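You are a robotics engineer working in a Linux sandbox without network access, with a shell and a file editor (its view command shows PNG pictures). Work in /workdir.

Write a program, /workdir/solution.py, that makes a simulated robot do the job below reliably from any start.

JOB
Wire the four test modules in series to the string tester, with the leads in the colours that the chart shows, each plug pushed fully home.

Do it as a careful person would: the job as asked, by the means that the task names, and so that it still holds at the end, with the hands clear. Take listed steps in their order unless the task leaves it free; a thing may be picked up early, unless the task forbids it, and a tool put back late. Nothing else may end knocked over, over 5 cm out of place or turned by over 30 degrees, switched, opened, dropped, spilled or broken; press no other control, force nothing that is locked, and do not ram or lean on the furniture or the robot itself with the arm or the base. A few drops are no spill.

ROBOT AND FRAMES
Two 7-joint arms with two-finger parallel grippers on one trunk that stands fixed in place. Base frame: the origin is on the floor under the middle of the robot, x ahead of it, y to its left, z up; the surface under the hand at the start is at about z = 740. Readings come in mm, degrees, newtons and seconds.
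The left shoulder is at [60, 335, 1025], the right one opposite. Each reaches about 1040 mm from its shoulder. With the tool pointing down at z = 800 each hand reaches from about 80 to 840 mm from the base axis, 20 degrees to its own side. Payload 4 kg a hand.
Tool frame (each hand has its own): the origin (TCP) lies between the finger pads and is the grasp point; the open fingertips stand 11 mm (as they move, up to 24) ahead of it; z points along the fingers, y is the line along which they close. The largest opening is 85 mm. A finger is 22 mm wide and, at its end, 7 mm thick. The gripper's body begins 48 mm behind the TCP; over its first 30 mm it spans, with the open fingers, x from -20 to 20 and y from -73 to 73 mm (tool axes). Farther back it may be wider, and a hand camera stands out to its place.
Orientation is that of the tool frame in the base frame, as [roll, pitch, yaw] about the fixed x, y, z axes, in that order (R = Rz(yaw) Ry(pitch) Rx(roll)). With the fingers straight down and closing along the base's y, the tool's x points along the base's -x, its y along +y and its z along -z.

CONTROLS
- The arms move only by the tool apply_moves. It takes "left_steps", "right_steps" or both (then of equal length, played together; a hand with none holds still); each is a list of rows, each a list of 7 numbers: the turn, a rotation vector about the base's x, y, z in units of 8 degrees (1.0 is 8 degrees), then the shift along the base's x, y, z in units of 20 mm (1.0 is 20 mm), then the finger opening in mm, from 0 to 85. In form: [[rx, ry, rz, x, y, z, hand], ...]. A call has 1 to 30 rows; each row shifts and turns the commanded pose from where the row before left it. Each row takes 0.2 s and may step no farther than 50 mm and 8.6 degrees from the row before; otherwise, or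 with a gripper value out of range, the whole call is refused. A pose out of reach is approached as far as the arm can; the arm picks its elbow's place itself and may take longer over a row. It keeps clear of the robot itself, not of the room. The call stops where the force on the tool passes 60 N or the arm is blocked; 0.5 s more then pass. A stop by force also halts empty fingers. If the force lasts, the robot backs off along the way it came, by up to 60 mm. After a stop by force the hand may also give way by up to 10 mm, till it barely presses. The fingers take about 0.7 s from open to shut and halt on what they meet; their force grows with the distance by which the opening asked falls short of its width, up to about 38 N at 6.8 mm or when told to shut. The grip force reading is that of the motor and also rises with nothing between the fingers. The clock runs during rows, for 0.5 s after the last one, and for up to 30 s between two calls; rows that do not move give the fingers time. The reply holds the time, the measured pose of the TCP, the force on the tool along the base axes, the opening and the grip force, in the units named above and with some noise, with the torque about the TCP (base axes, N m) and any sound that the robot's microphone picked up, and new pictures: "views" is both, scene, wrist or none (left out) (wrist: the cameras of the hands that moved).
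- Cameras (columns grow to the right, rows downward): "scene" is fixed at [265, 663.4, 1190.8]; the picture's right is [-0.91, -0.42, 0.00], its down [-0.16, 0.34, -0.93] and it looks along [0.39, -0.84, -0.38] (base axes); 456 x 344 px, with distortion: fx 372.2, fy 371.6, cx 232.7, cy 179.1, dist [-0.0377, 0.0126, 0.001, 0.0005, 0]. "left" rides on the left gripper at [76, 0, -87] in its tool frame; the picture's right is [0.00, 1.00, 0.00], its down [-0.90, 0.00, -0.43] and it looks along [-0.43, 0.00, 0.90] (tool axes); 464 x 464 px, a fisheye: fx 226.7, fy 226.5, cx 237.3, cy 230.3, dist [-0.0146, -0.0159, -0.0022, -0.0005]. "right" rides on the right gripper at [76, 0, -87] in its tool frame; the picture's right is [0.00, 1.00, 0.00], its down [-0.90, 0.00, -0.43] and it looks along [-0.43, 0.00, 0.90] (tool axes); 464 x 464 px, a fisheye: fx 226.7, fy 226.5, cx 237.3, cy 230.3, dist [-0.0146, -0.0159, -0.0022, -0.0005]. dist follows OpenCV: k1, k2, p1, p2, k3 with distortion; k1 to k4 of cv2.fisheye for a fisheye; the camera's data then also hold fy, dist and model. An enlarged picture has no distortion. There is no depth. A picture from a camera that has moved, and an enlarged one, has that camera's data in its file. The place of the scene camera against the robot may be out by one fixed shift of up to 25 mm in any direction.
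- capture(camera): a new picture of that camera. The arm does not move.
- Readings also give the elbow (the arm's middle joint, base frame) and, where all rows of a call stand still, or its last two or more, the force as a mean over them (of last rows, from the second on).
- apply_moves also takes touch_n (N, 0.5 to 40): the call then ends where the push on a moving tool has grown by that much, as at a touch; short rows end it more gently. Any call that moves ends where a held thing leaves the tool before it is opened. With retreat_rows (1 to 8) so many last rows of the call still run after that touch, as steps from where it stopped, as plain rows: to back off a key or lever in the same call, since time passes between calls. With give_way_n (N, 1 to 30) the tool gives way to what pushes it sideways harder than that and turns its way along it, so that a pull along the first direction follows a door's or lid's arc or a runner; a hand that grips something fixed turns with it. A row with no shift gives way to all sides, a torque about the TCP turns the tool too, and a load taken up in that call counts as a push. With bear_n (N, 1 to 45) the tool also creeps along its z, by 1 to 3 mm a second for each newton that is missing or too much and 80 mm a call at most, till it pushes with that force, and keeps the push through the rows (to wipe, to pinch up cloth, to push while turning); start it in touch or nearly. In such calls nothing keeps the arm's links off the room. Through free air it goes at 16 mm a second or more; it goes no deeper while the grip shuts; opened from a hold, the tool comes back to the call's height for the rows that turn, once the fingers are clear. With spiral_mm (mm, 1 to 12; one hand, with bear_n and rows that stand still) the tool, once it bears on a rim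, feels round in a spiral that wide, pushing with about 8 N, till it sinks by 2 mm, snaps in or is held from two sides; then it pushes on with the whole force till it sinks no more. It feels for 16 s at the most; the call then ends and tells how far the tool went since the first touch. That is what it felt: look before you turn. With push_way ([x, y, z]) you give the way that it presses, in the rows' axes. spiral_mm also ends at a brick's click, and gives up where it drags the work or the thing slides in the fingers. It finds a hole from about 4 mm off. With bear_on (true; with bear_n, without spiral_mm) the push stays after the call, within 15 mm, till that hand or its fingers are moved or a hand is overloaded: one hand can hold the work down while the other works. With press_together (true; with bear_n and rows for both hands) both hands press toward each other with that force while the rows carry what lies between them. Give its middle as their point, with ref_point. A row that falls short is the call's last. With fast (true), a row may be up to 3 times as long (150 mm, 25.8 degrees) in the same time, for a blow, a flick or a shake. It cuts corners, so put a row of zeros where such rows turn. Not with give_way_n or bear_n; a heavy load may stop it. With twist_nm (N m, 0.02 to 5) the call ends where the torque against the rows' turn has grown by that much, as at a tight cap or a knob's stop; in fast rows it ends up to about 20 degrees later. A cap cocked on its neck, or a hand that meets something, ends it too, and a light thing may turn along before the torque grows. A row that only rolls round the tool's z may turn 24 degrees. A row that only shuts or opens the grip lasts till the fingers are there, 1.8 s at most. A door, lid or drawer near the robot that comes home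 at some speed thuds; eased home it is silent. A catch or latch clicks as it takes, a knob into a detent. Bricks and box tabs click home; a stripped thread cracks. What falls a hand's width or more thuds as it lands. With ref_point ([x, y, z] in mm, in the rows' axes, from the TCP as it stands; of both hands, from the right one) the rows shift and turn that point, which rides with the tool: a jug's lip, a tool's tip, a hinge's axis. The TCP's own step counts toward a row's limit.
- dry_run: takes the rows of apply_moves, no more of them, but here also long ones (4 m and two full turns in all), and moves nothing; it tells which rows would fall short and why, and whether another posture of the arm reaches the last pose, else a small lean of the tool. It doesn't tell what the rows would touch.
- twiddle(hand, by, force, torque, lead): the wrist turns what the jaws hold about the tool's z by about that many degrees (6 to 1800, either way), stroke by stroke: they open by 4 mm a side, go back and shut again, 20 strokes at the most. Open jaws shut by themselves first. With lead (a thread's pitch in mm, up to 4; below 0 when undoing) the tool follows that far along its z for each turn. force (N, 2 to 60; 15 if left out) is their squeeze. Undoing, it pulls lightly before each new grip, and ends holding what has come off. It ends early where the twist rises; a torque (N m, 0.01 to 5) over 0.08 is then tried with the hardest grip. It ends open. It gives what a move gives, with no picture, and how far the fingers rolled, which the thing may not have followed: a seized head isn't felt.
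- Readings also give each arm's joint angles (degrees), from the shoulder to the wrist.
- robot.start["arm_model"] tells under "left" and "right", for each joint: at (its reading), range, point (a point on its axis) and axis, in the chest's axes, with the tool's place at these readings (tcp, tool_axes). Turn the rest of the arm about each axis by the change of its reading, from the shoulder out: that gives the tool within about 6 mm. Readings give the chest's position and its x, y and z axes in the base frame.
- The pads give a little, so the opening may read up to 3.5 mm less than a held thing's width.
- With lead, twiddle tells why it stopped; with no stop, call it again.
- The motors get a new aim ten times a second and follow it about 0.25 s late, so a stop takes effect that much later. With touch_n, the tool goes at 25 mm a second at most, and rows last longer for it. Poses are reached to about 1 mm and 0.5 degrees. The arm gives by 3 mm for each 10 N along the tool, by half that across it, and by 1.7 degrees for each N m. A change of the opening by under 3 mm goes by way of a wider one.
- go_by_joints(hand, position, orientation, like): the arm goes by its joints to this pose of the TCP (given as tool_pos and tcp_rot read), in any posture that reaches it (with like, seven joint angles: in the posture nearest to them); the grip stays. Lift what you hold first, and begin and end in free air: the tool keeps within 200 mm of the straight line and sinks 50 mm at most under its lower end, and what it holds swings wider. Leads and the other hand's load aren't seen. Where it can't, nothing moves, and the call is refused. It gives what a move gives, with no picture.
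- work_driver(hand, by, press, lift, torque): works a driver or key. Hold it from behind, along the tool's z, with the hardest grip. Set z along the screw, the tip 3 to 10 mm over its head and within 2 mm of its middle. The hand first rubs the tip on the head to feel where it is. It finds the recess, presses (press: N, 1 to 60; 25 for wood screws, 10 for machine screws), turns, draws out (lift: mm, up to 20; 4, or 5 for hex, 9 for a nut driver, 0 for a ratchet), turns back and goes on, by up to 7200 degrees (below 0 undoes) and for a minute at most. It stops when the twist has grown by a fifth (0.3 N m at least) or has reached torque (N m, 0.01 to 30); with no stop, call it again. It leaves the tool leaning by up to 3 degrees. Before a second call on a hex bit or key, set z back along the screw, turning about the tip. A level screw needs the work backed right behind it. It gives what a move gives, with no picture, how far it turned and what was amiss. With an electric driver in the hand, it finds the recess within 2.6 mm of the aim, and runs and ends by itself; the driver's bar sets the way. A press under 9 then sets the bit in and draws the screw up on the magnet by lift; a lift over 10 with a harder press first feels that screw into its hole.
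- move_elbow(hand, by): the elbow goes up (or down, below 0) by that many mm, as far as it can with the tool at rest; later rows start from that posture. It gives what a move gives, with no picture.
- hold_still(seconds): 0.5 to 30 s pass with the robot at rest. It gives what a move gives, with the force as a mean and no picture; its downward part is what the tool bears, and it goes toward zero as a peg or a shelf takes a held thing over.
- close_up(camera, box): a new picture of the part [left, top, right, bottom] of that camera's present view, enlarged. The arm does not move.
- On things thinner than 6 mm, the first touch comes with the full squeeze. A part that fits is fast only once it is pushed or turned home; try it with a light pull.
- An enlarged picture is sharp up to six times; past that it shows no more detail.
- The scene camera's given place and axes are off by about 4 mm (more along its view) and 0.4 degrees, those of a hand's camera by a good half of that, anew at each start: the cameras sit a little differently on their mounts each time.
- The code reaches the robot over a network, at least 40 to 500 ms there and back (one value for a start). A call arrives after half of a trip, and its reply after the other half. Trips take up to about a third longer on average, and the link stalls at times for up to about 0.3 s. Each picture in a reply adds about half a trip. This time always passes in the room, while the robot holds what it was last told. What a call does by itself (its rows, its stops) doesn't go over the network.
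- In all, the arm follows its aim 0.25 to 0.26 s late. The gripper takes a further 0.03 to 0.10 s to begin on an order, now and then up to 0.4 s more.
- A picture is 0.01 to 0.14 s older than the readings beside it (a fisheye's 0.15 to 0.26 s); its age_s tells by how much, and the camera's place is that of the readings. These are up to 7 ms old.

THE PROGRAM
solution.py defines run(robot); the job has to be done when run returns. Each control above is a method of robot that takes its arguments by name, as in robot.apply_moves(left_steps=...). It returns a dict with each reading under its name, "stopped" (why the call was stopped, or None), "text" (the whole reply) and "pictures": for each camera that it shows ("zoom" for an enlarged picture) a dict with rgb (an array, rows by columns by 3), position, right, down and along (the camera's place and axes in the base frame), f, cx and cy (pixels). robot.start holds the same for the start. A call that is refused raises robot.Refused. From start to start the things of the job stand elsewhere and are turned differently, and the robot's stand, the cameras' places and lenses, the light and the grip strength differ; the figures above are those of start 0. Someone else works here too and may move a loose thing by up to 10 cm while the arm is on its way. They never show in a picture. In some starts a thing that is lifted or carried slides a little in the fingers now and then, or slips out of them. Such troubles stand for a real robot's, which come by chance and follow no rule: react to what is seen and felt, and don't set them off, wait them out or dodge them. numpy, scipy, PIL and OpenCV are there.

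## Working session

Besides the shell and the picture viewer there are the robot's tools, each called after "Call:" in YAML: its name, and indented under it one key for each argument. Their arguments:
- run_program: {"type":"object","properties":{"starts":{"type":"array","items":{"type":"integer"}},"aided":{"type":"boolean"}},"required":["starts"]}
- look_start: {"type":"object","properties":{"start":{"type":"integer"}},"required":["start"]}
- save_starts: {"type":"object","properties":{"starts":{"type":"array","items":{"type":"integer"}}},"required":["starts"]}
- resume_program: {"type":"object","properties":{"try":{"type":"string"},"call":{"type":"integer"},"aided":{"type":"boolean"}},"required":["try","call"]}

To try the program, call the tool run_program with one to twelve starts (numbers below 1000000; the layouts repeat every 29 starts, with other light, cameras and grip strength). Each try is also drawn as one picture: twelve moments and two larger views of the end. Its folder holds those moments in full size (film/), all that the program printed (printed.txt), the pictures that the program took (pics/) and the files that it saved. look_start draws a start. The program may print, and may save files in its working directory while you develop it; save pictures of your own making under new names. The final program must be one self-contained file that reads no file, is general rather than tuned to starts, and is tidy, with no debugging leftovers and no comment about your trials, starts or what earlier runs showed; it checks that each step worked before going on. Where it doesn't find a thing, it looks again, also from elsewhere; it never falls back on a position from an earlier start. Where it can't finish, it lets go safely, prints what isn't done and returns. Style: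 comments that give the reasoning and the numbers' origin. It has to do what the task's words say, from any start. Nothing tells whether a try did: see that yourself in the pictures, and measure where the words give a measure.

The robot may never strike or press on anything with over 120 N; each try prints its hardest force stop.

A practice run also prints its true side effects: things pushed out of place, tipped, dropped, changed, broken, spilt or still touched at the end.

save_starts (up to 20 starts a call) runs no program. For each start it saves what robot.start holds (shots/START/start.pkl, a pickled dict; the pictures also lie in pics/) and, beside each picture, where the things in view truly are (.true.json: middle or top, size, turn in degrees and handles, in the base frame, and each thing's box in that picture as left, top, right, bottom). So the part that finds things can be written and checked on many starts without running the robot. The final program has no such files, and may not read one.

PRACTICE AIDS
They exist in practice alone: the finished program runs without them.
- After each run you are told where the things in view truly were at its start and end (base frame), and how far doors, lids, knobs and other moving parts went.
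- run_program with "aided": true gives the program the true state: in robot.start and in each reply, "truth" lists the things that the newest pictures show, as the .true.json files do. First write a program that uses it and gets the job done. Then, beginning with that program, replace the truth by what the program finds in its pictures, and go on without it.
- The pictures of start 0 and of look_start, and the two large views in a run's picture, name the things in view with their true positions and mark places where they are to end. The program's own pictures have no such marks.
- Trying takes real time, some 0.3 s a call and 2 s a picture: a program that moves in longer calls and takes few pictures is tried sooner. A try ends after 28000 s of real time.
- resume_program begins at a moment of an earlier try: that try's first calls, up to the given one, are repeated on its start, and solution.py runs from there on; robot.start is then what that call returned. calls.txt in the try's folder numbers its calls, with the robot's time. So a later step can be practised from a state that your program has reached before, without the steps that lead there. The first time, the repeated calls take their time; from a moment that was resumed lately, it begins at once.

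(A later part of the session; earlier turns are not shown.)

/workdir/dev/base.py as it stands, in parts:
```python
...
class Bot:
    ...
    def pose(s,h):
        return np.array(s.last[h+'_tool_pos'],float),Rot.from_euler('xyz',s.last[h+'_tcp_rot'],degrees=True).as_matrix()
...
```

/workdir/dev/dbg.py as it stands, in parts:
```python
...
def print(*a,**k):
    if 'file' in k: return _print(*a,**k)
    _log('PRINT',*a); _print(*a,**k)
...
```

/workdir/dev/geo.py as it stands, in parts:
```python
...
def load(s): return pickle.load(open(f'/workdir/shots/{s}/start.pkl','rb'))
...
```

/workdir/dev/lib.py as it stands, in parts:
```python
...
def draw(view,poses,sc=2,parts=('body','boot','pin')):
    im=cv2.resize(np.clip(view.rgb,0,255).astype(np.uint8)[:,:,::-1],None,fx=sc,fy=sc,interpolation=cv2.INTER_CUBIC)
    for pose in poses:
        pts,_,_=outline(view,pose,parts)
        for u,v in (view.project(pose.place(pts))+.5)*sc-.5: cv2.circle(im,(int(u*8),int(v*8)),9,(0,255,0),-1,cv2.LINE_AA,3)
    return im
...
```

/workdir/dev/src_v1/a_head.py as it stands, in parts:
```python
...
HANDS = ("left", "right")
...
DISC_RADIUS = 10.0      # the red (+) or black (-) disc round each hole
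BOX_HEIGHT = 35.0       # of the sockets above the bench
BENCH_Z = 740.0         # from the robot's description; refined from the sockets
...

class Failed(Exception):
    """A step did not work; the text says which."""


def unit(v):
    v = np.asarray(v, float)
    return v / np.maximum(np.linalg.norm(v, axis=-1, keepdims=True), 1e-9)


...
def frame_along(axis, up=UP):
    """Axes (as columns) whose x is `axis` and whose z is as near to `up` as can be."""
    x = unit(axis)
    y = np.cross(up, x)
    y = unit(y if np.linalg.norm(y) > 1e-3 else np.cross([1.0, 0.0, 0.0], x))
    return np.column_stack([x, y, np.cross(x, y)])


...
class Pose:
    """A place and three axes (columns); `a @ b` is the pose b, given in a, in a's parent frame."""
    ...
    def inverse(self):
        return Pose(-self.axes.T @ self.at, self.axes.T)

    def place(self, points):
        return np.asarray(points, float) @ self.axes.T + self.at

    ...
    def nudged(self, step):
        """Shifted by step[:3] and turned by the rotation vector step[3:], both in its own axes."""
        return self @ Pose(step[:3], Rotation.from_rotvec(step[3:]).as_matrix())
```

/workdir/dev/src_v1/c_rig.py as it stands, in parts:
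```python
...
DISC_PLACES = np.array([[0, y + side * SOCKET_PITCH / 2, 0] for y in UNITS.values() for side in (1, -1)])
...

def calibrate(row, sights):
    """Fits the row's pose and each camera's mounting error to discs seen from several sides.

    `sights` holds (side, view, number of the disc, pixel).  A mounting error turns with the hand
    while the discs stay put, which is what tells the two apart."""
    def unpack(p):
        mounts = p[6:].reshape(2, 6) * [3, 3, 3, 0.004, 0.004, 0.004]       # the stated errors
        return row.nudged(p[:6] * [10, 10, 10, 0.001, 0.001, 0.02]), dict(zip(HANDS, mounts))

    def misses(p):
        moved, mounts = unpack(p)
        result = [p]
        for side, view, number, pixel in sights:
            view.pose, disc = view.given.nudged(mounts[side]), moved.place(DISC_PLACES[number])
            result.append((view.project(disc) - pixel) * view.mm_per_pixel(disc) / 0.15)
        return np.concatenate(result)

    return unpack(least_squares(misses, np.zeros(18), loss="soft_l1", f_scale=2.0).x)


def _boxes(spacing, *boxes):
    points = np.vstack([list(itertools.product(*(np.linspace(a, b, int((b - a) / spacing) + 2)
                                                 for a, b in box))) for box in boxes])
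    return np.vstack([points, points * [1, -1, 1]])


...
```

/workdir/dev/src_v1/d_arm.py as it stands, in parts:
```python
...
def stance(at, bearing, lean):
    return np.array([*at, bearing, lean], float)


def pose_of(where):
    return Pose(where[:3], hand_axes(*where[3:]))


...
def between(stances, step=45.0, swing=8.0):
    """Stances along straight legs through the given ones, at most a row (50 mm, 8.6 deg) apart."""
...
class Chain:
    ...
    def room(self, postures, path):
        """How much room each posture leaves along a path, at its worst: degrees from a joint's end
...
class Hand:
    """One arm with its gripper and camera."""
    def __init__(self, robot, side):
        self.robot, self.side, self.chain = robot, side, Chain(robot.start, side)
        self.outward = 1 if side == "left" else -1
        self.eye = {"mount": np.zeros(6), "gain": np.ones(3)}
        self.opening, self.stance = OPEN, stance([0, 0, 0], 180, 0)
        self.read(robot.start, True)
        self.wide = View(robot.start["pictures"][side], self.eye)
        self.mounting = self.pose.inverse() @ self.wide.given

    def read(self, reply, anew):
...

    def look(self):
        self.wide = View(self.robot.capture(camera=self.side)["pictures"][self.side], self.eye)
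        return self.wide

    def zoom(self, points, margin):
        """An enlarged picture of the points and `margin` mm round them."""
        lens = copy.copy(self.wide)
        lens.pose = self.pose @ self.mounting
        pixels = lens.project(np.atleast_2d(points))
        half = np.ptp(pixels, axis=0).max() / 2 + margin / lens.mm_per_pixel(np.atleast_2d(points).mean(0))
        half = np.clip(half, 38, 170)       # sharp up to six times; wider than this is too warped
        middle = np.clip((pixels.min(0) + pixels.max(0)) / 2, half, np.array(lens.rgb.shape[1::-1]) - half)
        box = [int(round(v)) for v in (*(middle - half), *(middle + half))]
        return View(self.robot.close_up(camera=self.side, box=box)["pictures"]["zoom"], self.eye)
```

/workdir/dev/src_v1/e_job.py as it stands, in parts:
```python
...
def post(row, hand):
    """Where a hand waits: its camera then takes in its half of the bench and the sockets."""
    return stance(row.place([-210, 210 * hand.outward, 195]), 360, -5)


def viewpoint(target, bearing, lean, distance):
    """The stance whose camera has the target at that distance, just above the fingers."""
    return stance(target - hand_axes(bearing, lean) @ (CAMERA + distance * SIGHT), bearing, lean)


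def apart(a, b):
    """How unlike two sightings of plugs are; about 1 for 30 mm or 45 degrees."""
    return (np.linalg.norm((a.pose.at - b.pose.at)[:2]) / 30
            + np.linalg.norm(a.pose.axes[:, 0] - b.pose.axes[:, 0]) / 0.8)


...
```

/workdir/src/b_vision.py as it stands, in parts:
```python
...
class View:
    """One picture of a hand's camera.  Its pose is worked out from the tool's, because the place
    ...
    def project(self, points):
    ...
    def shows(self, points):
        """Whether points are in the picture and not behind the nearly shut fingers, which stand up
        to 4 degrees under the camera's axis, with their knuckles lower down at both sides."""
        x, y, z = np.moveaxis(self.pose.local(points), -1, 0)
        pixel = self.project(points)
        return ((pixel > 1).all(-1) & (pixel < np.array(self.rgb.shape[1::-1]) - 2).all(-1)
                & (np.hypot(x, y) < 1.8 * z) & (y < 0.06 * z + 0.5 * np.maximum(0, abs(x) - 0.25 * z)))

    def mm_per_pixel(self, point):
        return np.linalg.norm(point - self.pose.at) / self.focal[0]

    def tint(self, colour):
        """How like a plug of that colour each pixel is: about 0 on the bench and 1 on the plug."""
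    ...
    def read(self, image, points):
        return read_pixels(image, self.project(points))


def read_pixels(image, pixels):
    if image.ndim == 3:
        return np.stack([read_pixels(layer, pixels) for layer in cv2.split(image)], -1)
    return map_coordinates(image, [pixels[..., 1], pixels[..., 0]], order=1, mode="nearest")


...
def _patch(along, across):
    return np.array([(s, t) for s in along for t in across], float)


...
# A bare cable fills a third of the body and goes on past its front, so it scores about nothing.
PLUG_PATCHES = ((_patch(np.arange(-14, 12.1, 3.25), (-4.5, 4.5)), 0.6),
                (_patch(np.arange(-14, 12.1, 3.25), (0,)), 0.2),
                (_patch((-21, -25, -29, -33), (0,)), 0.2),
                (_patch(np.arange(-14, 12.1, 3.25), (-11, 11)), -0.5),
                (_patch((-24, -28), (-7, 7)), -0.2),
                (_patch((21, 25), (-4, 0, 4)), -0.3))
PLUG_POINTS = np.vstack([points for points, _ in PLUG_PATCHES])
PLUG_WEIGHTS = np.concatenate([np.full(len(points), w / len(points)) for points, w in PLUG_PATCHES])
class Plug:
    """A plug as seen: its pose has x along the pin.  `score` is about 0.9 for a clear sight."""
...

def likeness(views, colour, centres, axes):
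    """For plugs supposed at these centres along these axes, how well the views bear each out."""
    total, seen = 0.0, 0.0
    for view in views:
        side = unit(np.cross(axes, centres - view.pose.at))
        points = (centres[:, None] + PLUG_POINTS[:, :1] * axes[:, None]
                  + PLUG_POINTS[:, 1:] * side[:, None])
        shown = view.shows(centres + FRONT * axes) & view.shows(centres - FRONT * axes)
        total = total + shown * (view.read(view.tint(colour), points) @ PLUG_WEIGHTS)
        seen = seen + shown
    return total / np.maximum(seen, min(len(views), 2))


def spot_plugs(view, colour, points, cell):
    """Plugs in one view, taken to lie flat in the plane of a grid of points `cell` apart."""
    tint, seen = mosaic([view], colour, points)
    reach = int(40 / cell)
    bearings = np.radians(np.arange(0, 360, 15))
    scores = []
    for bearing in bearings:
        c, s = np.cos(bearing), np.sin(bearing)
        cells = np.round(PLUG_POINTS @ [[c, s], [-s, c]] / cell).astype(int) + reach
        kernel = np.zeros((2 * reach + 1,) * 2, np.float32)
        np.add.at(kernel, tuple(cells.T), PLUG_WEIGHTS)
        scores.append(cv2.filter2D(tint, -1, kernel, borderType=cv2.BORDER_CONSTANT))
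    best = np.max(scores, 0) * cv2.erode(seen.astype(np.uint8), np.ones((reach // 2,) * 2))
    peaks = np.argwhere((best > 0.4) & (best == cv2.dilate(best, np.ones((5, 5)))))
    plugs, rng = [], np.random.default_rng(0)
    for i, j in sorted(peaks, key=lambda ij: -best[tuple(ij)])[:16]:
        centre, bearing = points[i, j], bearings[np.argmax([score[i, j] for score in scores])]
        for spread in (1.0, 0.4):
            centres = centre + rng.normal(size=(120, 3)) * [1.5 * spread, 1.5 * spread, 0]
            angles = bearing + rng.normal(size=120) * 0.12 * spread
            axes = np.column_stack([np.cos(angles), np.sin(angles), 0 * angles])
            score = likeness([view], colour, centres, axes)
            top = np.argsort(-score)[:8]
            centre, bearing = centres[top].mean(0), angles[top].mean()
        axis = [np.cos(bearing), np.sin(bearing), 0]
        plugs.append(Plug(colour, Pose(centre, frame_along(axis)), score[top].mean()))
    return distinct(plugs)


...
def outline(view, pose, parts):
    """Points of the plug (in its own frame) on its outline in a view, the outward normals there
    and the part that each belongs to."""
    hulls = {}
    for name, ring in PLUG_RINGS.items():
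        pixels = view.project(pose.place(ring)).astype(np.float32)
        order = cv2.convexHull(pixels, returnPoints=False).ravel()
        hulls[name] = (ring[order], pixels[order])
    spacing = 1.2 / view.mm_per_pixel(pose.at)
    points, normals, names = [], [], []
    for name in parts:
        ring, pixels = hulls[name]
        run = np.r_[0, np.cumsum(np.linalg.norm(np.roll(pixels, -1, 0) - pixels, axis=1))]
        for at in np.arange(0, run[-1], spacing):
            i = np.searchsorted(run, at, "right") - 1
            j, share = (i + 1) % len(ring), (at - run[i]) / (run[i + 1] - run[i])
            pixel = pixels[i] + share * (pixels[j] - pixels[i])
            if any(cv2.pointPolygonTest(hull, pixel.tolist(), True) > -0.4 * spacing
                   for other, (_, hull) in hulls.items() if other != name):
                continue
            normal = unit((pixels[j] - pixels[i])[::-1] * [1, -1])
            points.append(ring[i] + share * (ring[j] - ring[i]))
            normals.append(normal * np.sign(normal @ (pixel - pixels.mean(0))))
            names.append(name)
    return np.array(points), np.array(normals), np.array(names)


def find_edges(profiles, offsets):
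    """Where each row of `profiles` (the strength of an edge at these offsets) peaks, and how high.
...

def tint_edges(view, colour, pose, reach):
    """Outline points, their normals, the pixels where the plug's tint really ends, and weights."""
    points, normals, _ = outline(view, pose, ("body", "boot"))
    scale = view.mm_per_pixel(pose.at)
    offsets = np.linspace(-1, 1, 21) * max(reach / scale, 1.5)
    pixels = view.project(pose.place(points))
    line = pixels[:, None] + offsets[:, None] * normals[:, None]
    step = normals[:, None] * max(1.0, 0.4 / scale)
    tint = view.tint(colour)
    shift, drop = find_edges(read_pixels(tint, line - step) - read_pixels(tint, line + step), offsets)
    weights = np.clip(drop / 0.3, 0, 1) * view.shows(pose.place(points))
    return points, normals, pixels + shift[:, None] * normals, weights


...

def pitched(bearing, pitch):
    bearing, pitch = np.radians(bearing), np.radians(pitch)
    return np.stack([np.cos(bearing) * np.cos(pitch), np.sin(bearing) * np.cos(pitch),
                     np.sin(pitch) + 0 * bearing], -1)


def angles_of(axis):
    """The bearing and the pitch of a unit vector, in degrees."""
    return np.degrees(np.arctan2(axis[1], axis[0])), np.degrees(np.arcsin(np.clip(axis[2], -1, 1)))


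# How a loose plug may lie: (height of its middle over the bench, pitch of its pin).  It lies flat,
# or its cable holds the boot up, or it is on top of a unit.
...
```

View /workdir/view/a.png

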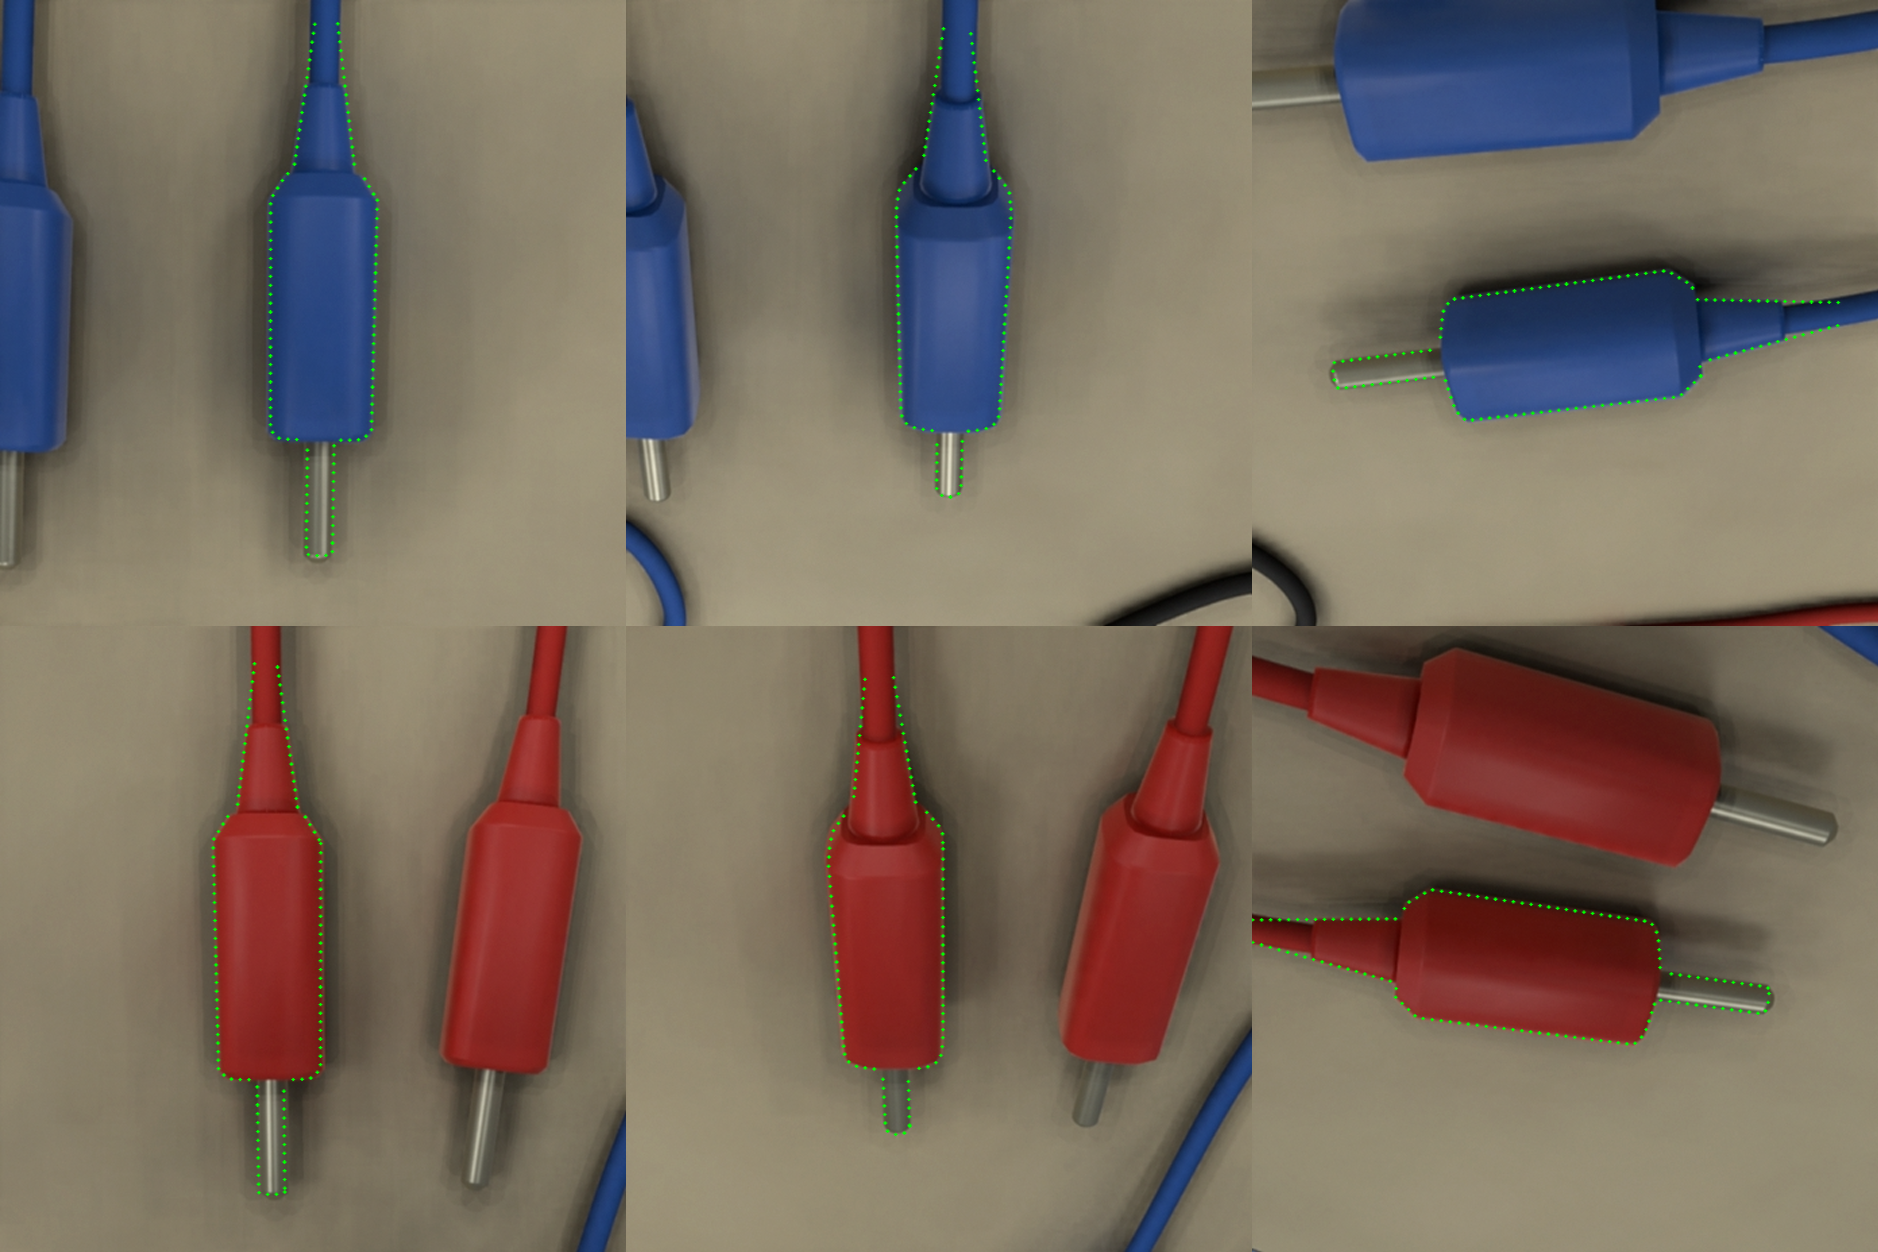

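```bash
cd /workdir && grep -v "survey\|measure" runs/008_start5/dbg.txt | cut -c1-250 | head -90
```

```text
[  3    16s    18r]    joints right [-12.  22. -40. 101.  21.  56. -36.] -> [-11.  21. -38. 101.  19.  56. -34.]
[ 17    42s    60r] cal 16 [0.43 0.32 0.09 0.57 0.17 0.06 0.29 0.22 0.18 0.12 0.34 0.25 0.08 0.14 0.16 0.48]
[ 17    42s    60r] rig [698.39  -5.02 776.55] [-0.1   0.   -0.14] [array([ 3.37,  3.  , -0.93, -0.12,  0.25, -0.03]), array([ 1.32,  1.71,  0.83, -0.08,  0.2 ,  0.14])] {'module 1 +': 314, 'module 1 -': 264, 'module 2 +': 124, 'module 2 -': 174, 'te
[ 21    45s    69r] NEXT blue[ 631.  -249.2  748.5] b-106 p0 s0.99 err[1.  0.8 1.5] module 3 + clutter 0.00
[ 22    45s    72r]   plan right (78, 2.5, 360, 0) [ 632. -245.  768.  434.   13.] 
[ 27    56s    83r]   picked w 13.9 err [-1.32  0.8  -0.39] (78, 4.5, np.float64(434.3135049647161), 0)
[ 29    60s    96r]   held [0.18 0.16 0.01] [ 0.08 -0.32  0.12] share 0.94 blue[ 592.3 -185.2  836.2] b180 p-55 s0.00 err[ 1.3 -0.2  0.2]
[ 31    71s   120r]   push True off [ 0.6  -0.1  -0.99] tilt [1.87 0.06] F [-0.8, 0.2, 0.1] w 13.9
[ 34    73s   126r]   proud module 3 + -0.902528132948305 [[698.0, -185.0, 790.0]]
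[ 35    78s   130r] PRINT module 3 +: blue plug is in
[ 37    78s   134r] NEXT blue[ 582.  -234.4  748.5] b-118 p0 s0.98 err[1.  0.6 1.5] module 4 - clutter 0.05
[ 38    78s   136r]   plan right (66, 2.5, 360, 0) [ 586. -226.  769.  422.   28.] 
[ 43    88s   146r]   picked w 13.9 err [ 0.47 -0.37 -1.23] (66, 2.5, np.float64(422.2255421347626), 0)
[ 45    92s   157r]   held [-0.75  0.36  1.07] [-0.84 -2.05 -0.65] share 0.96 blue[ 592.5 -324.3  838.5] b179 p-52 s0.00 err[ 0.5 -0.3 -0.5]
[ 47    99s   175r]   push True off [ 1.34 -0.7  -2.08] tilt [1.44 0.35] F [0.9, 0.2, -0.1] w 13.9
[ 50   102s   181r]   proud module 4 - -0.9143683499002009 [[698.0, -325.0, 790.0]]
[ 51   107s   185r] PRINT module 4 -: blue plug is in
[ 53   107s   192r] NEXT blue[601.1  -8.5 748.5] b80 p0 s0.89 err[1.1 0.5 1.5] module 3 - clutter 0.00
[ 54   107s   195r]   plan right (66, 4.5, 360, 0) [599. -16. 768. 259.  18.] repose
[ 56   117s   204r]    joints right [-27.  53. -86.  92.  54.  86. -62.] -> [-27.  55. -88.  92.  56.  88. -63.]
[ 61   126s   219r]   picked w 13.9 err [1.63 1.93 1.19] (66, 4.5, np.float64(259.35964380365465), 0)
[ 63   130s   235r]   held [0.65 0.07 1.22] [ 0.98 19.29 -0.13] share 0.88 blue[ 591.7 -134.6  836.9] b180 p-74 s0.00 err[-3.3 -0.6  2.9]
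[ 65   151s   301r]    >> apply_moves the right tool went since the first touch: [4.9, -3.0, -2.8]
[ 65   151s   301r]   push False off [ 5.23 -0.59 10.49] tilt [0.39 0.31] F [0.3, 3.8, 8.3] w 13.9
[ 67   153s   310r]   held [ 0.27 -0.02  2.12] [-0.18 -1.16 -0.01] share 1.00 blue[ 594.1 -141.4  820.9] b179 p-73 s0.00 err[-4.9 -0.4  2.9]
[ 69   173s   381r]    >> apply_moves the right tool went since the first touch: [-5.3, 2.4, -0.1]
[ 69   173s   381r]   push False off [-0.32 -4.82 10.04] tilt [ 0.23 -0.6 ] F [-2.8, -4.4, 9.5] w 13.6
[ 71   175s   389r]   held [0.03 0.03 0.24] [ 0.47 -0.13  0.02] share 1.00 blue[ 585.4 -134.   820.7] b-180 p-73 s0.00 err[-4.6 -0.   2.7]
[ 73   194s   451r]    >> apply_moves the right tool went since the first touch: [-5.5, 3.2, -0.2]
[ 73   194s   451r]   push False off [-8.26  3.61  9.7 ] tilt [ 0.5  -0.48] F [-0.6, -3.1, 7.6] w 13.6
[ 76   202s   472r]    >> apply_moves stopped in row 1 (right hand): the force on the tool changed by as much as was asked; the commanded pose now lies on the row's line, as far along as the tool got
[ 78   208s   479r] PRINT trying again: the pin did not go in
[ 85   211s   492r] NEXT blue[586.8 286.1 748.5] b101 p0 s0.95 err[ 1.8 -1.9  1.5] module 2 - clutter 0.00
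[ 86   211s   494r] PRINT trying again: the blue plug lies where no hand can take it
[ 95   220s   511r] NEXT red[ 539.9 -260.6  748.5] b-110 p0 s1.02 err[0.9 2.4 1.5] tester + clutter 0.00
[ 96   220s   513r]   plan right (66, 2.5, 360, 0) [ 542. -253.  769.  431.   27.] repose
[ 98   230s   517r]    joints right [-25.  37. -55.  86.  31.  74. -34.] -> [-23.  35. -52.  86.  28.  73. -32.]
[103   239s   526r]   picked w 13.8 err [-1.71  0.61 -0.37] (66, 2.5, np.float64(430.792089979248), 0)
[105   243s   536r]   held [-0.57  0.41  0.57] [ 0.03 -3.05 -0.34] share 0.93 red[592.4 -28.4 836.4] b179 p-52 s0.00 err[ 1.4 -0.4  1.4]
[107   253s   557r]   push True off [-0.51 -0.67 -0.16] tilt [1.64 0.43] F [-0.4, -0.1, 0.4] w 13.8
[110   256s   561r]   proud tester + -0.6402211137855147 [[698.0, -30.0, 790.0]]
[111   260s   564r] PRINT tester +: red plug is in
[115   262s   572r] NEXT red[ 495.  -251.1  748.5] b-122 p0 s1.05 err[1.  0.9 1.5] module 4 + clutter 0.05
[116   262s   574r]   plan right (66, 4.5, 360, 0) [ 496. -247.  769.  416.   11.] repose
[117   269s   578r]    joints right [ 20.  24.   7.  93.  -3.  62. -11.] -> [ 19.  24.   6.  93.  -3.  62. -12.]
[122   278s   587r]   picked w 14.1 err [-0.69 -0.4   0.84] (66, 4.5, np.float64(415.69302648638836), 0)
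[124   281s   598r]   held [-1.54  0.31 -0.97] [ 0.02 -3.87 -0.29] share 0.94 red[ 594.5 -275.5  837.7] b179 p-51 s0.00 err[ 1.5 -0.5  1.7]
[126   289s   617r]   push True off [ 1.05 -0.43 -0.27] tilt [2.02 0.32] F [0.3, 0.1, 0.1] w 14.1
[129   291s   622r]   proud module 4 + -0.5482752111151967 [[698.0, -275.0, 790.0]]
[130   296s   626r] PRINT module 4 +: red plug is in
[132   296s   629r] NEXT black[492.4 324.8 748.5] b104 p0 s0.83 err[ 2.4 -2.2  1.5] tester - clutter 0.00
[133   296s   631r]   plan left (66, 4.5, 360, 0) [492. 322. 769. 286.  13.] repose
[135   305s   637r]    joints left [-26.  54. -86.  91.  54.  86. -63.] -> [-26.  54. -85.  91.  54.  85. -62.]
[140   314s   647r]   picked w 14.1 err [ 0.83 -0.23 -0.53] (66, 2.5, np.float64(285.63117340392614), 0)
[142   318s   657r]   held [-0.79 -0.19  0.82] [-0.05 -3.11 -0.24] share 0.94 black[592.   18.5 836.3] b179 p-52 s0.00 err[ 1.  -0.5 -0.7]
[144   325s   674r]   push True off [ 0.92  0.34 -1.34] tilt [ 1.68 -0.02] F [0.1, -0.2, 1.1] w 14.1
[147   328s   681r]   proud tester - -1.3706482742786648 [[698.0, 20.0, 790.0]]
[148   332s   684r] PRINT tester -: black plug is in
[151   334s   689r] NEXT black[520.5 197.2 748.5] b121 p0 s0.86 err[1.5 0.2 1.5] module 1 - clutter 0.00
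[152   334s   691r]   plan left (66, 2.5, 360, 0) [525. 187. 769. 301.  27.] repose
[153   341s   695r]    joints left [ 21.  25.   7.  93.  -3.  63. -12.] -> [ 20.  25.   6.  93.  -3.  62. -13.]
[158   350s   704r]   picked w 13.9 err [ 0.51  0.11 -1.  ] (66, 4.5, np.float64(301.00986530535107), 0)
[160   353s   717r]   held [ 0.75  0.14 -0.16] [-0.14 -0.36 -0.39] share 0.92 black[595.  264.  834.7] b179 p-55 s0.00 err[1.  0.  0.7]
[162   360s   734r]   push True off [-0.09 -0.07 -0.05] tilt [2.03 0.17] F [0.7, 0.3, 0.1] w 13.9
[165   363s   738r]   proud module 1 - -0.5794557968238223 [[698.0, 265.0, 790.0]]
[166   368s   742r] PRINT module 1 -: black plug is in
[168   368s   745r] NEXT blue[586.7 285.7 748.5] b101 p0 s0.90 err[ 1.7 -2.3  1.5] module 2 - clutter 0.00
[169   368s   746r]   plan left (66, 4.5, 360, 0) [586. 285. 773. 279.   1.] 
[174   379s   755r]   picked w 14.0 err [ 0.23 -0.28  1.34] (66, 4.5, np.float64(278.92879856224505), 0)
[176   383s   765r]   held [-0.64  0.09 -1.21] [-0.97 -2.48 -0.75] share 0.93 blue[594.5 175.2 836.4] b179 p-53 s0.00 err[1.5 0.2 1.4]
[178   391s   786r]   push True off [ 0.32 -0.33  0.45] tilt [1.71 0.32] F [1.0, -0.4, 0.2] w 14.0
[181   394s   791r]   proud module 2 - -0.4419774315753102 [[698.0, 175.0, 790.0]]
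[182   398s   794r] PRINT module 2 -: blue plug is in
[184   398s   797r] NEXT blue[539.2 273.3 748.5] b127 p0 s0.87 err[2.2 0.3 1.5] module 1 + clutter 0.05
[185   398s   798r]   plan left (66, 4.5, 360, 0) [540. 270. 774. 306.   4.] 
[189   408s   807r] PRINT trying again: there is no room for the fingers
[193   411s   812r] NEXT blue[539.7 272.3 748.5] b127 p0 s0.92 err[ 2.7 -0.7  1.5] module 1 + clutter 0.00
[194   411s   814r]   plan left (66, 2.5, 360, 0) [545. 264. 769. 307.  28.] 
[199   421s   822r]   picked w 14.1 err [ 1.87  2.28 -1.09] (66, 2.5, np.float64(307.44535434091597), 0)
[201   425s   835r]   held [-0.99 -0.01  1.39] [ 1.09 -1.43  0.11] share 0.93 blue[593.4 314.5 836.7] b180 p-53 s0.00 err[ 1.4 -0.5 -2.3]
[203   433s   855r]   push True off [ 1.01  0.16 -1.56] tilt [ 1.37 -0.06] F [-0.2, 0.0, 0.5] w 14.1
[206   436s   858r]   proud module 1 + -1.4422672486178953 [[698.0, 315.0, 790.0]]
[207   441s   862r] PRINT module 1 +: blue plug is in
[210   442s   866r] NEXT blue[ 633.9 -101.   748.5] b132 p0 s0.95 err[1.9 0.  0.5] module 3 - clutter 0.12
[211   442s   868r] PRINT trying again: the blue plug lies where no hand can take it
[215   448s   875r] NEXT blue[592.1 -58.8 748.5] b72 p0 s0.96 err[ 0.1 -1.8  1.5] module 3 - clutter 0.00
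[216   448s   876r]   plan right (66, 4.5, 360, 0) [590. -64. 769. 250.  15.] repose
[218   461s   885r]    joints right [ -21.   66. -104.   98. -117.  -99.   98.] -> [ -22.   63. -102.   98. -118.  -96.   99.]
[223   471s   895r]   picked w 14.1 err [0.35 0.51 1.26] (66, 2.5, np.float64(250.34931635300524), 0)
[225   475s   908r]   held [-1.12  0.03 -0.  ] [-1.73 -2.38 -0.56] share 0.93 blue[ 595.4 -136.   837.2] b179 p-53 s0.00 err[1.4 0.  1.2]
```

View /workdir/runs/008_start5/film.png

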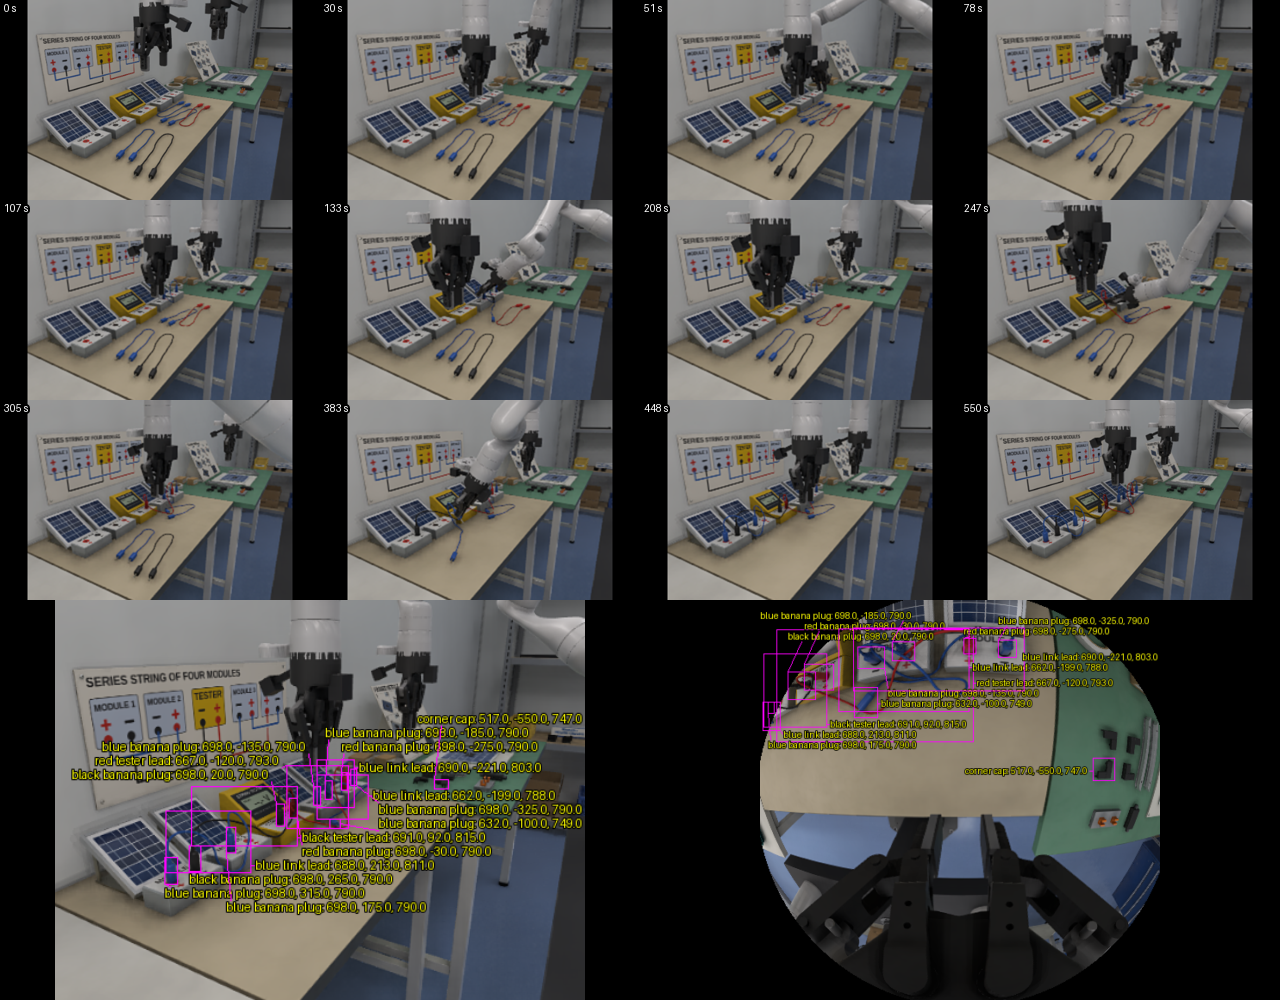

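```bash
cd /workdir && python3 - <<'E'
p='src/a_head.py'; s=open(p).read()
a=s.index('BOX_HEIGHT ='); b=s.index('class Failed')
s=s[:a]+'''BOX_HEIGHT = 36.0       # of the discs above the bench
BENCH_Z = 740.0         # from the robot's description; refined from the sockets

# A plug, along its axis from its middle: the pin's tip, the body's front, the boot's end.
TIP, FRONT, BOOT_END = 30.3, 13.5, -30.5
HALF_WIDTH = 7.0        # the body is a rounded square of 14 mm
# Its parts as rings: (place on the axis, half width, exponent of the superellipse).
PLUG_PARTS = {"body": ((FRONT, 5.8, 4), (FRONT - 1, 6.8, 4), (-16.5, 6.87, 4), (-19.5, 4.9, 4)),
              "boot": ((-19.5, 4.1, 2), (BOOT_END, 2.65, 2)),
              "pin": ((FRONT, 1.8, 2), (TIP - 1.1, 1.8, 2), (TIP, 1.0, 2)),
              "cable": ((BOOT_END, 2.3, 2), (BOOT_END - 15.0, 3.0, 2))}


'''+s[b:]
open(p,'w').write(s)

p='src/b_vision.py'; s=open(p).read()
s=s.replace('''PLUG_PATCHES = ((_patch(np.arange(-14, 12.1, 3.25), (-4.5, 4.5)), 0.6),
                (_patch(np.arange(-14, 12.1, 3.25), (0,)), 0.2),
                (_patch((-21, -25, -29, -33), (0,)), 0.2),
                (_patch(np.arange(-14, 12.1, 3.25), (-11, 11)), -0.5),
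                (_patch((-24, -28), (-7, 7)), -0.2),
                (_patch((21, 25), (-4, 0, 4)), -0.3))''','''PLUG_PATCHES = ((_patch(np.linspace(-15, 11, 9), (-4.5, 4.5)), 0.6),
                (_patch(np.linspace(-15, 11, 9), (0,)), 0.2),
                (_patch((-22, -26, -30, -34), (0,)), 0.2),
                (_patch(np.linspace(-15, 11, 9), (-11, 11)), -0.5),
                (_patch((-25, -29), (-7, 7)), -0.2),
                (_patch((20, 24), (-4, 0, 4)), -0.3))''')
a=s.index('def tint_edges'); b=s.index('def pitched')
s=s[:a]+'''def seek_outline(view, colour, pose, reach, held):
    """Looks for the plug's edge within `reach` mm of each point of its outline.  Gives the points,
    their normals, the pixels of the edges and how distinct those are, from 0 to 1.

    The bare pin shows up too faintly in the bench's shadows; it is used only for a `held` plug."""
    points, normals = outline(view, pose, ("body", "boot", "pin") if held else ("body", "boot"))
    shown = view.shows(pose.place(points)) | (held & (abs(points[:, 1]) < 4.5))     # between the pads
    points, normals = points[shown], normals[shown]
    scale = view.mm_per_pixel(pose.at)
    offsets = np.linspace(-1, 1, 25) * max(reach / scale, 1.5)
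    pixels = view.project(pose.place(points))
    line = pixels[:, None] + offsets[:, None] * normals[:, None]
    inner, outer = (line + way * normals[:, None] * max(1.2, 0.25 / scale) for way in (-1, 1))
    strength = read_pixels(view.tint(colour), inner) - read_pixels(view.tint(colour), outer)
    pin = points[:, 0] > FRONT + 0.01
    if pin.any():
        strength[pin] = np.linalg.norm(read_pixels(view.rgb, inner[pin]) - read_pixels(view.rgb, outer[pin]),
                                       axis=-1) / 100
    shift, drop = find_edges(strength, offsets)
    return points, normals, pixels + shift[:, None] * normals, np.clip(drop / 0.25, 0, 1)


def fit_outline(views, colour, pose, slack, reaches, held=False):
    """Moves a plug's pose until its outline lies on the edges found in the views.  `slack` is how
    far it may be off at the start: shifts, then turns, in its own axes.  The score of the plug
    that it gives is the share of its outline that has an edge just there."""
    slack, step = np.asarray(slack, float), np.zeros(6)
    for reach in reaches:
        found = [(view, *seek_outline(view, colour, pose.nudged(step * slack), reach, held)) for view in views]

        def misses(step):
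            moved = pose.nudged(step * slack)
            return np.concatenate([((view.project(moved.place(points)) - pixels) * normals).sum(1)
                                   * view.mm_per_pixel(moved.at)
                                   for view, points, normals, pixels, _ in found])

        weights = np.concatenate([f[-1] for f in found])
        # An edge is good to about a pixel; two views agree no better than the arm's 0.3 mm.
        noise = np.concatenate([np.full(len(f[1]), np.hypot(0.3 if len(views) > 1 else 0.2,
                                                            f[0].mm_per_pixel(pose.at))) for f in found])
        for _ in range(3):
            miss = misses(step)
            slope = np.column_stack([(misses(step + 1e-3 * e) - miss) / 1e-3 for e in np.eye(6)])
            trust = weights / noise ** 2 / (1 + (miss / (0.4 * reach)) ** 2) ** 2
            normal = slope.T @ (slope * trust[:, None]) + np.eye(6)
            step = step - np.linalg.solve(normal, slope.T @ (miss * trust) + step)
    hits = (abs(misses(step)) < 1.3 * noise) & (weights > 0.5)
    return Plug(colour, pose.nudged(step * slack), hits.sum() / max(len(hits), 50))


'''+s[b:]
s=s.replace('''    """Points of the plug (in its own frame) on its outline in a view, the outward normals there
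    and the part that each belongs to."""''','''    """Points of the plug (in its own frame) on its outline in a view, and the outward normals."""''')
s=s.replace("points, normals, names = [], [], []","points, normals = [], []").replace("            names.append(name)\n","").replace("return np.array(points), np.array(normals), np.array(names)","return np.reshape(points, (-1, 3)), np.reshape(normals, (-1, 2))")
a=s.index('# How a loose plug may lie')
s=s[:a]+'''# How a loose plug may lie: (height of its middle over the bench, pitch of its pin).  Mostly it is
# flat; else another cable or its own holds one end up, or it is on top of a unit.
LIES = ((HALF_WIDTH, 0), (11, -12), (11, 12), (16, -28), (23, -45), (BOX_HEIGHT + HALF_WIDTH, 0),
        (30, -70), (50, -30), (22, 30), (70, -45))


def best_of(plugs):
    return max(plugs, key=lambda plug: plug.score)


def measure_plug(views, sighting, bench):
    """A loose plug as enlarged views show it, the newest last.  The sighting was made in the first
    of them; it may be wrong along that line of sight, in pitch, and end for end."""
    colour, rng = sighting.colour, np.random.default_rng(0)
    bearing, pitch = angles_of(sighting.pose.axes[:, 0])
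    ray, height = sighting.pose.at - views[0].pose.at, sighting.pose.at[2] - bench
    best = Plug(colour, sighting.pose, 0.0)
    for height, pitch in ([(height, pitch)] if abs(height - HALF_WIDTH) > 1 else []) + list(LIES):
        centre = sighting.pose.at + ray * (bench + height - sighting.pose.at[2]) / ray[2]
        heading = bearing
        for spread in (1.0, 0.5, 0.2):
            centres = centre + rng.normal(size=(400, 3)) * [5 * spread, 5 * spread, 0]
            headings = heading + rng.normal(size=400) * 18 * spread
            if spread == 1.0:
                headings[::3] += 180
            score = likeness(views[-1], colour, centres, pitched(headings, pitch))
            top = np.argsort(-score)[:12]
            top = top[abs(headings[top] - headings[top[0]]) < 60]
            centre, heading = centres[top].mean(0), headings[top].mean()
        if score.max() < 0.35:
            continue
        # One view tells height and pitch poorly, so a flat lie is kept unless another is clearly better.
        flat = (height, pitch) == LIES[0]
        plug = fit_outline(views, colour, Pose(centre, frame_along(pitched(heading, pitch))),
                           [5, 5, 0.1, 0.05, 0.003, 0.2] if flat else [5, 5, 4, 0.2, 0.15, 0.2],
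                           [4, 3, 2, 1.2, 1])
        plug.score -= 0 if flat else 0.08
        if plug.pose.place([[FRONT, 0, 0], [-16, 0, 0]])[:, 2].min() > bench + 2.5:
            best = best_of([best, plug])
        if best.score > 0.8:
            break
    return best


def measure_held(view, colour, expected, across_corners):
    """A plug in the fingers.  The pads keep it in the plane between them, so it can only have
    slid and tipped in that plane."""
    best = Plug(colour, expected, 0.0)
    for pitch, along, up in itertools.product((0, 0.17, -0.17, 0.4, -0.4), (0, 4, -4), (0, 3, -3)):
        guess = expected.nudged([along, 0, up, 0, pitch, 0]).nudged([0, 0, 0, across_corners * np.pi / 4, 0, 0])
        plug = fit_outline([view], colour, guess, [3, 0.7, 3, 0.1, 0.1, 0.02], [3, 2, 1, 0.6, 0.6], held=True)
        best = best_of([best, plug])
        if best.score > 0.85:
            break
    return best
'''
a=s.index('def likeness'); b=s.index('def spot_plugs')
s=s[:a]+'''def likeness(view, colour, centres, axes):
    """For plugs supposed at these centres along these axes, how well a view bears each out."""
    side = unit(np.cross(axes, centres - view.pose.at))
    points = centres[:, None] + PLUG_POINTS[:, :1] * axes[:, None] + PLUG_POINTS[:, 1:] * side[:, None]
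    shown = view.shows(centres + FRONT * axes) & view.shows(centres - FRONT * axes)
    return shown * (view.read(view.tint(colour), points) @ PLUG_WEIGHTS)


'''+s[b:]
s=s.replace("likeness([view], colour","likeness(view, colour")
open(p,'w').write(s)

p='src/c_rig.py'; s=open(p).read()
a=s.index('def calibrate'); b=s.index('def _boxes')
s=s[:a]+'''def calibrate(row, mounts, sights):
    """Fits the row's pose and each camera's place on its hand to discs seen from several sides.

    `sights` holds (side, view, number of the disc, pixel).  A camera's error turns with the hand
    while the discs stay put, which is what tells the two apart."""
    def unpack(p):
        errors = p[6:].reshape(2, 6) * [3, 3, 3, 0.004, 0.004, 0.004]       # as stated: mm and rad
        return (row.nudged(p[:6] * [10, 10, 10, 0.0005, 0.0005, 0.02]),     # the bench is level
                {side: mounts[side].nudged(error) for side, error in zip(HANDS, errors)})

    def misses(p):
        moved, fitted = unpack(p)
        result = [p]
        for side, view, number, pixel in sights:
            view.pose, disc = view.tool @ fitted[side], moved.place(DISC_PLACES[number])
            result.append((view.project(disc) - pixel) * view.mm_per_pixel(disc) / 0.15)
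        return np.concatenate(result)

    return unpack(least_squares(misses, np.zeros(18), loss="soft_l1", f_scale=2.0).x)


'''+s[b:]
open(p,'w').write(s)

p='src/d_arm.py'; s=open(p).read()
s=s.replace('''        self.eye = {"mount": np.zeros(6), "gain": np.ones(3)}
''','')
s=s.replace('''        self.wide = View(robot.start["pictures"][side], self.eye)
        self.mounting = self.pose.inverse() @ self.wide.given
''','''        picture = robot.start["pictures"][side]
        axes = Rotation.from_matrix(np.column_stack([picture[k] for k in ("right", "down", "along")]))
        self.mount, self.gain = self.pose.inverse() @ Pose(picture["position"], axes.as_matrix()), np.ones(3)
        self.wide = self.view(picture)
''')
s=s.replace('''    def look(self):
        self.wide = View(self.robot.capture(camera=self.side)["pictures"][self.side], self.eye)
''','''    def view(self, picture):
        return View(picture, self.pose, self.mount, self.gain)

    def look(self):
        self.wide = self.view(self.robot.capture(camera=self.side)["pictures"][self.side])
''')
s=s.replace("lens.pose = self.pose @ self.mounting","lens.pose = self.pose @ self.mount")
s=s.replace('''return View(self.robot.close_up(camera=self.side, box=box)["pictures"]["zoom"], self.eye)''','''return self.view(self.robot.close_up(camera=self.side, box=box)["pictures"]["zoom"])''')
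open(p,'w').write(s)
E
sed -i 's/pts,_,_=outline/pts,_=outline/' dev/lib.py
cat > dev/t13.py <<'E'
from lib import *
exec(open('/workdir/src/e_job.py').read())
class R: pass
r=R(); r.start=load(0)
for side in HANDS:
  h=Hand(r,side); s=h.outward
  for X in (698,748):
    for Y in (-110,0,100):
        row=Pose([X,Y,776],np.eye(3))
        p0=stance([480,210*s,970],360,-8)
        if side=='left': q=h.posture[None]
        else: q=np.radians([[-11,21,-38,101,20,56,-35]])
        if side=='left':
            for w in between([h.stance,p0]): q,_,_=h.chain.reach(q,pose_of(w),4)
        out=[]; cur=p0
        for y,b,l,D in ((155,360+45*s,-15,200),(155,360,-55,190),(295,360,-30,280),(295,360-45*s,-15,200)):
            w=viewpoint(row.place([0,y*s,0]),b,l,D); path=between([cur,w]); out.append(h.chain.room(q,path)[0])
            for x in path: q,_,_=h.chain.reach(q,pose_of(x),4)
            cur=w
        out.append(h.chain.room(q,between([cur,post(row,h)]))[0])
        print(side,X,Y,np.round(out))
E
cd dev; python3 t13.py
```

```text
left 698 -110 [ 31. -23. -10.  29.  34.]
left 698 0 [ 35. -14. -90.  36.   6.]
left 698 100 [38.  9. 10. 37. 17.]
left 748 -110 [ 10. -18.  -3.  31.  33.]
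left 748 0 [31. -5.  0. 31. 33.]
left 748 100 [ 35.  18. -11.  31.  14.]
right 698 -110 [ 37.  -8.  -8. -19. -18.]
right 698 0 [ 34.  -8.  -5.   7. -16.]
right 698 100 [ 32.  -5.  -1.  25. -11.]
right 748 -110 [ 35. -90.  10.  35.  33.]
right 748 0 [31. -3.  3. 14. -9.]
right 748 100 [ 13.  -1.   3.  23. -10.]
```

```bash
cd /workdir/dev && python3 - <<'E'
s=open('t13.py').read()
s=s.replace("((155,360+45*s,-15,200),(155,360,-55,190),(295,360,-30,280),(295,360-45*s,-15,200))","eval(sys.argv[1])")
open('t13.py','w').write(s)
E
python3 t13.py "((155,360+45*s,-15,190),(155,360,-40,180),(295,360,-5,290),(295,360-45*s,-15,190))"; echo;  python3 t13.py "((155,360+50*s,-15,190),(155,360,-5,290),(295,360,-45,175),(295,360-50*s,-15,190))"
```

```text
left 698 -110 [31. 18. 25. 37. 34.]
left 698 0 [35. 28. 17. 37. 34.]
left 698 100 [38. 22. 14. 36. 34.]
left 748 -110 [11. 24. 21. 30. 34.]
left 748 0 [31. 32. 24. 35. 34.]
left 748 100 [35. 31. 24. 33. 34.]
right 698 -110 [ 36. -90.   9.  34.  21.]
right 698 0 [ 34. -90.   7.  26.  10.]
right 698 100 [32. 18.  0. 37. 34.]
right 748 -110 [35. 14.  2. 29. 22.]
right 748 0 [ 31. -90. -90.  34.  33.]
right 748 100 [14. 27. 10. 30. 33.]

left 698 -110 [27. 22. 18. 10. 33.]
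left 698 0 [36. 37. 17. 18. 33.]
left 698 100 [38. 37. 18. 24. 34.]
left 748 -110 [   1.  -90. -128. -126.  -95.]
left 748 0 [31. 18. 17. 28. 33.]
left 748 100 [35. 27. 21. 32. 34.]
right 698 -110 [37. 36. 12. 21. 15.]
right 698 0 [ 35.  36. -90.  20.  15.]
right 698 100 [ 29.  23. -90.  16.   8.]
right 748 -110 [35. 27. 15. 17. 14.]
right 748 0 [31. 17.  9. 25. 11.]
right 748 100 [   6.  -90. -130. -127.  -97.]
```

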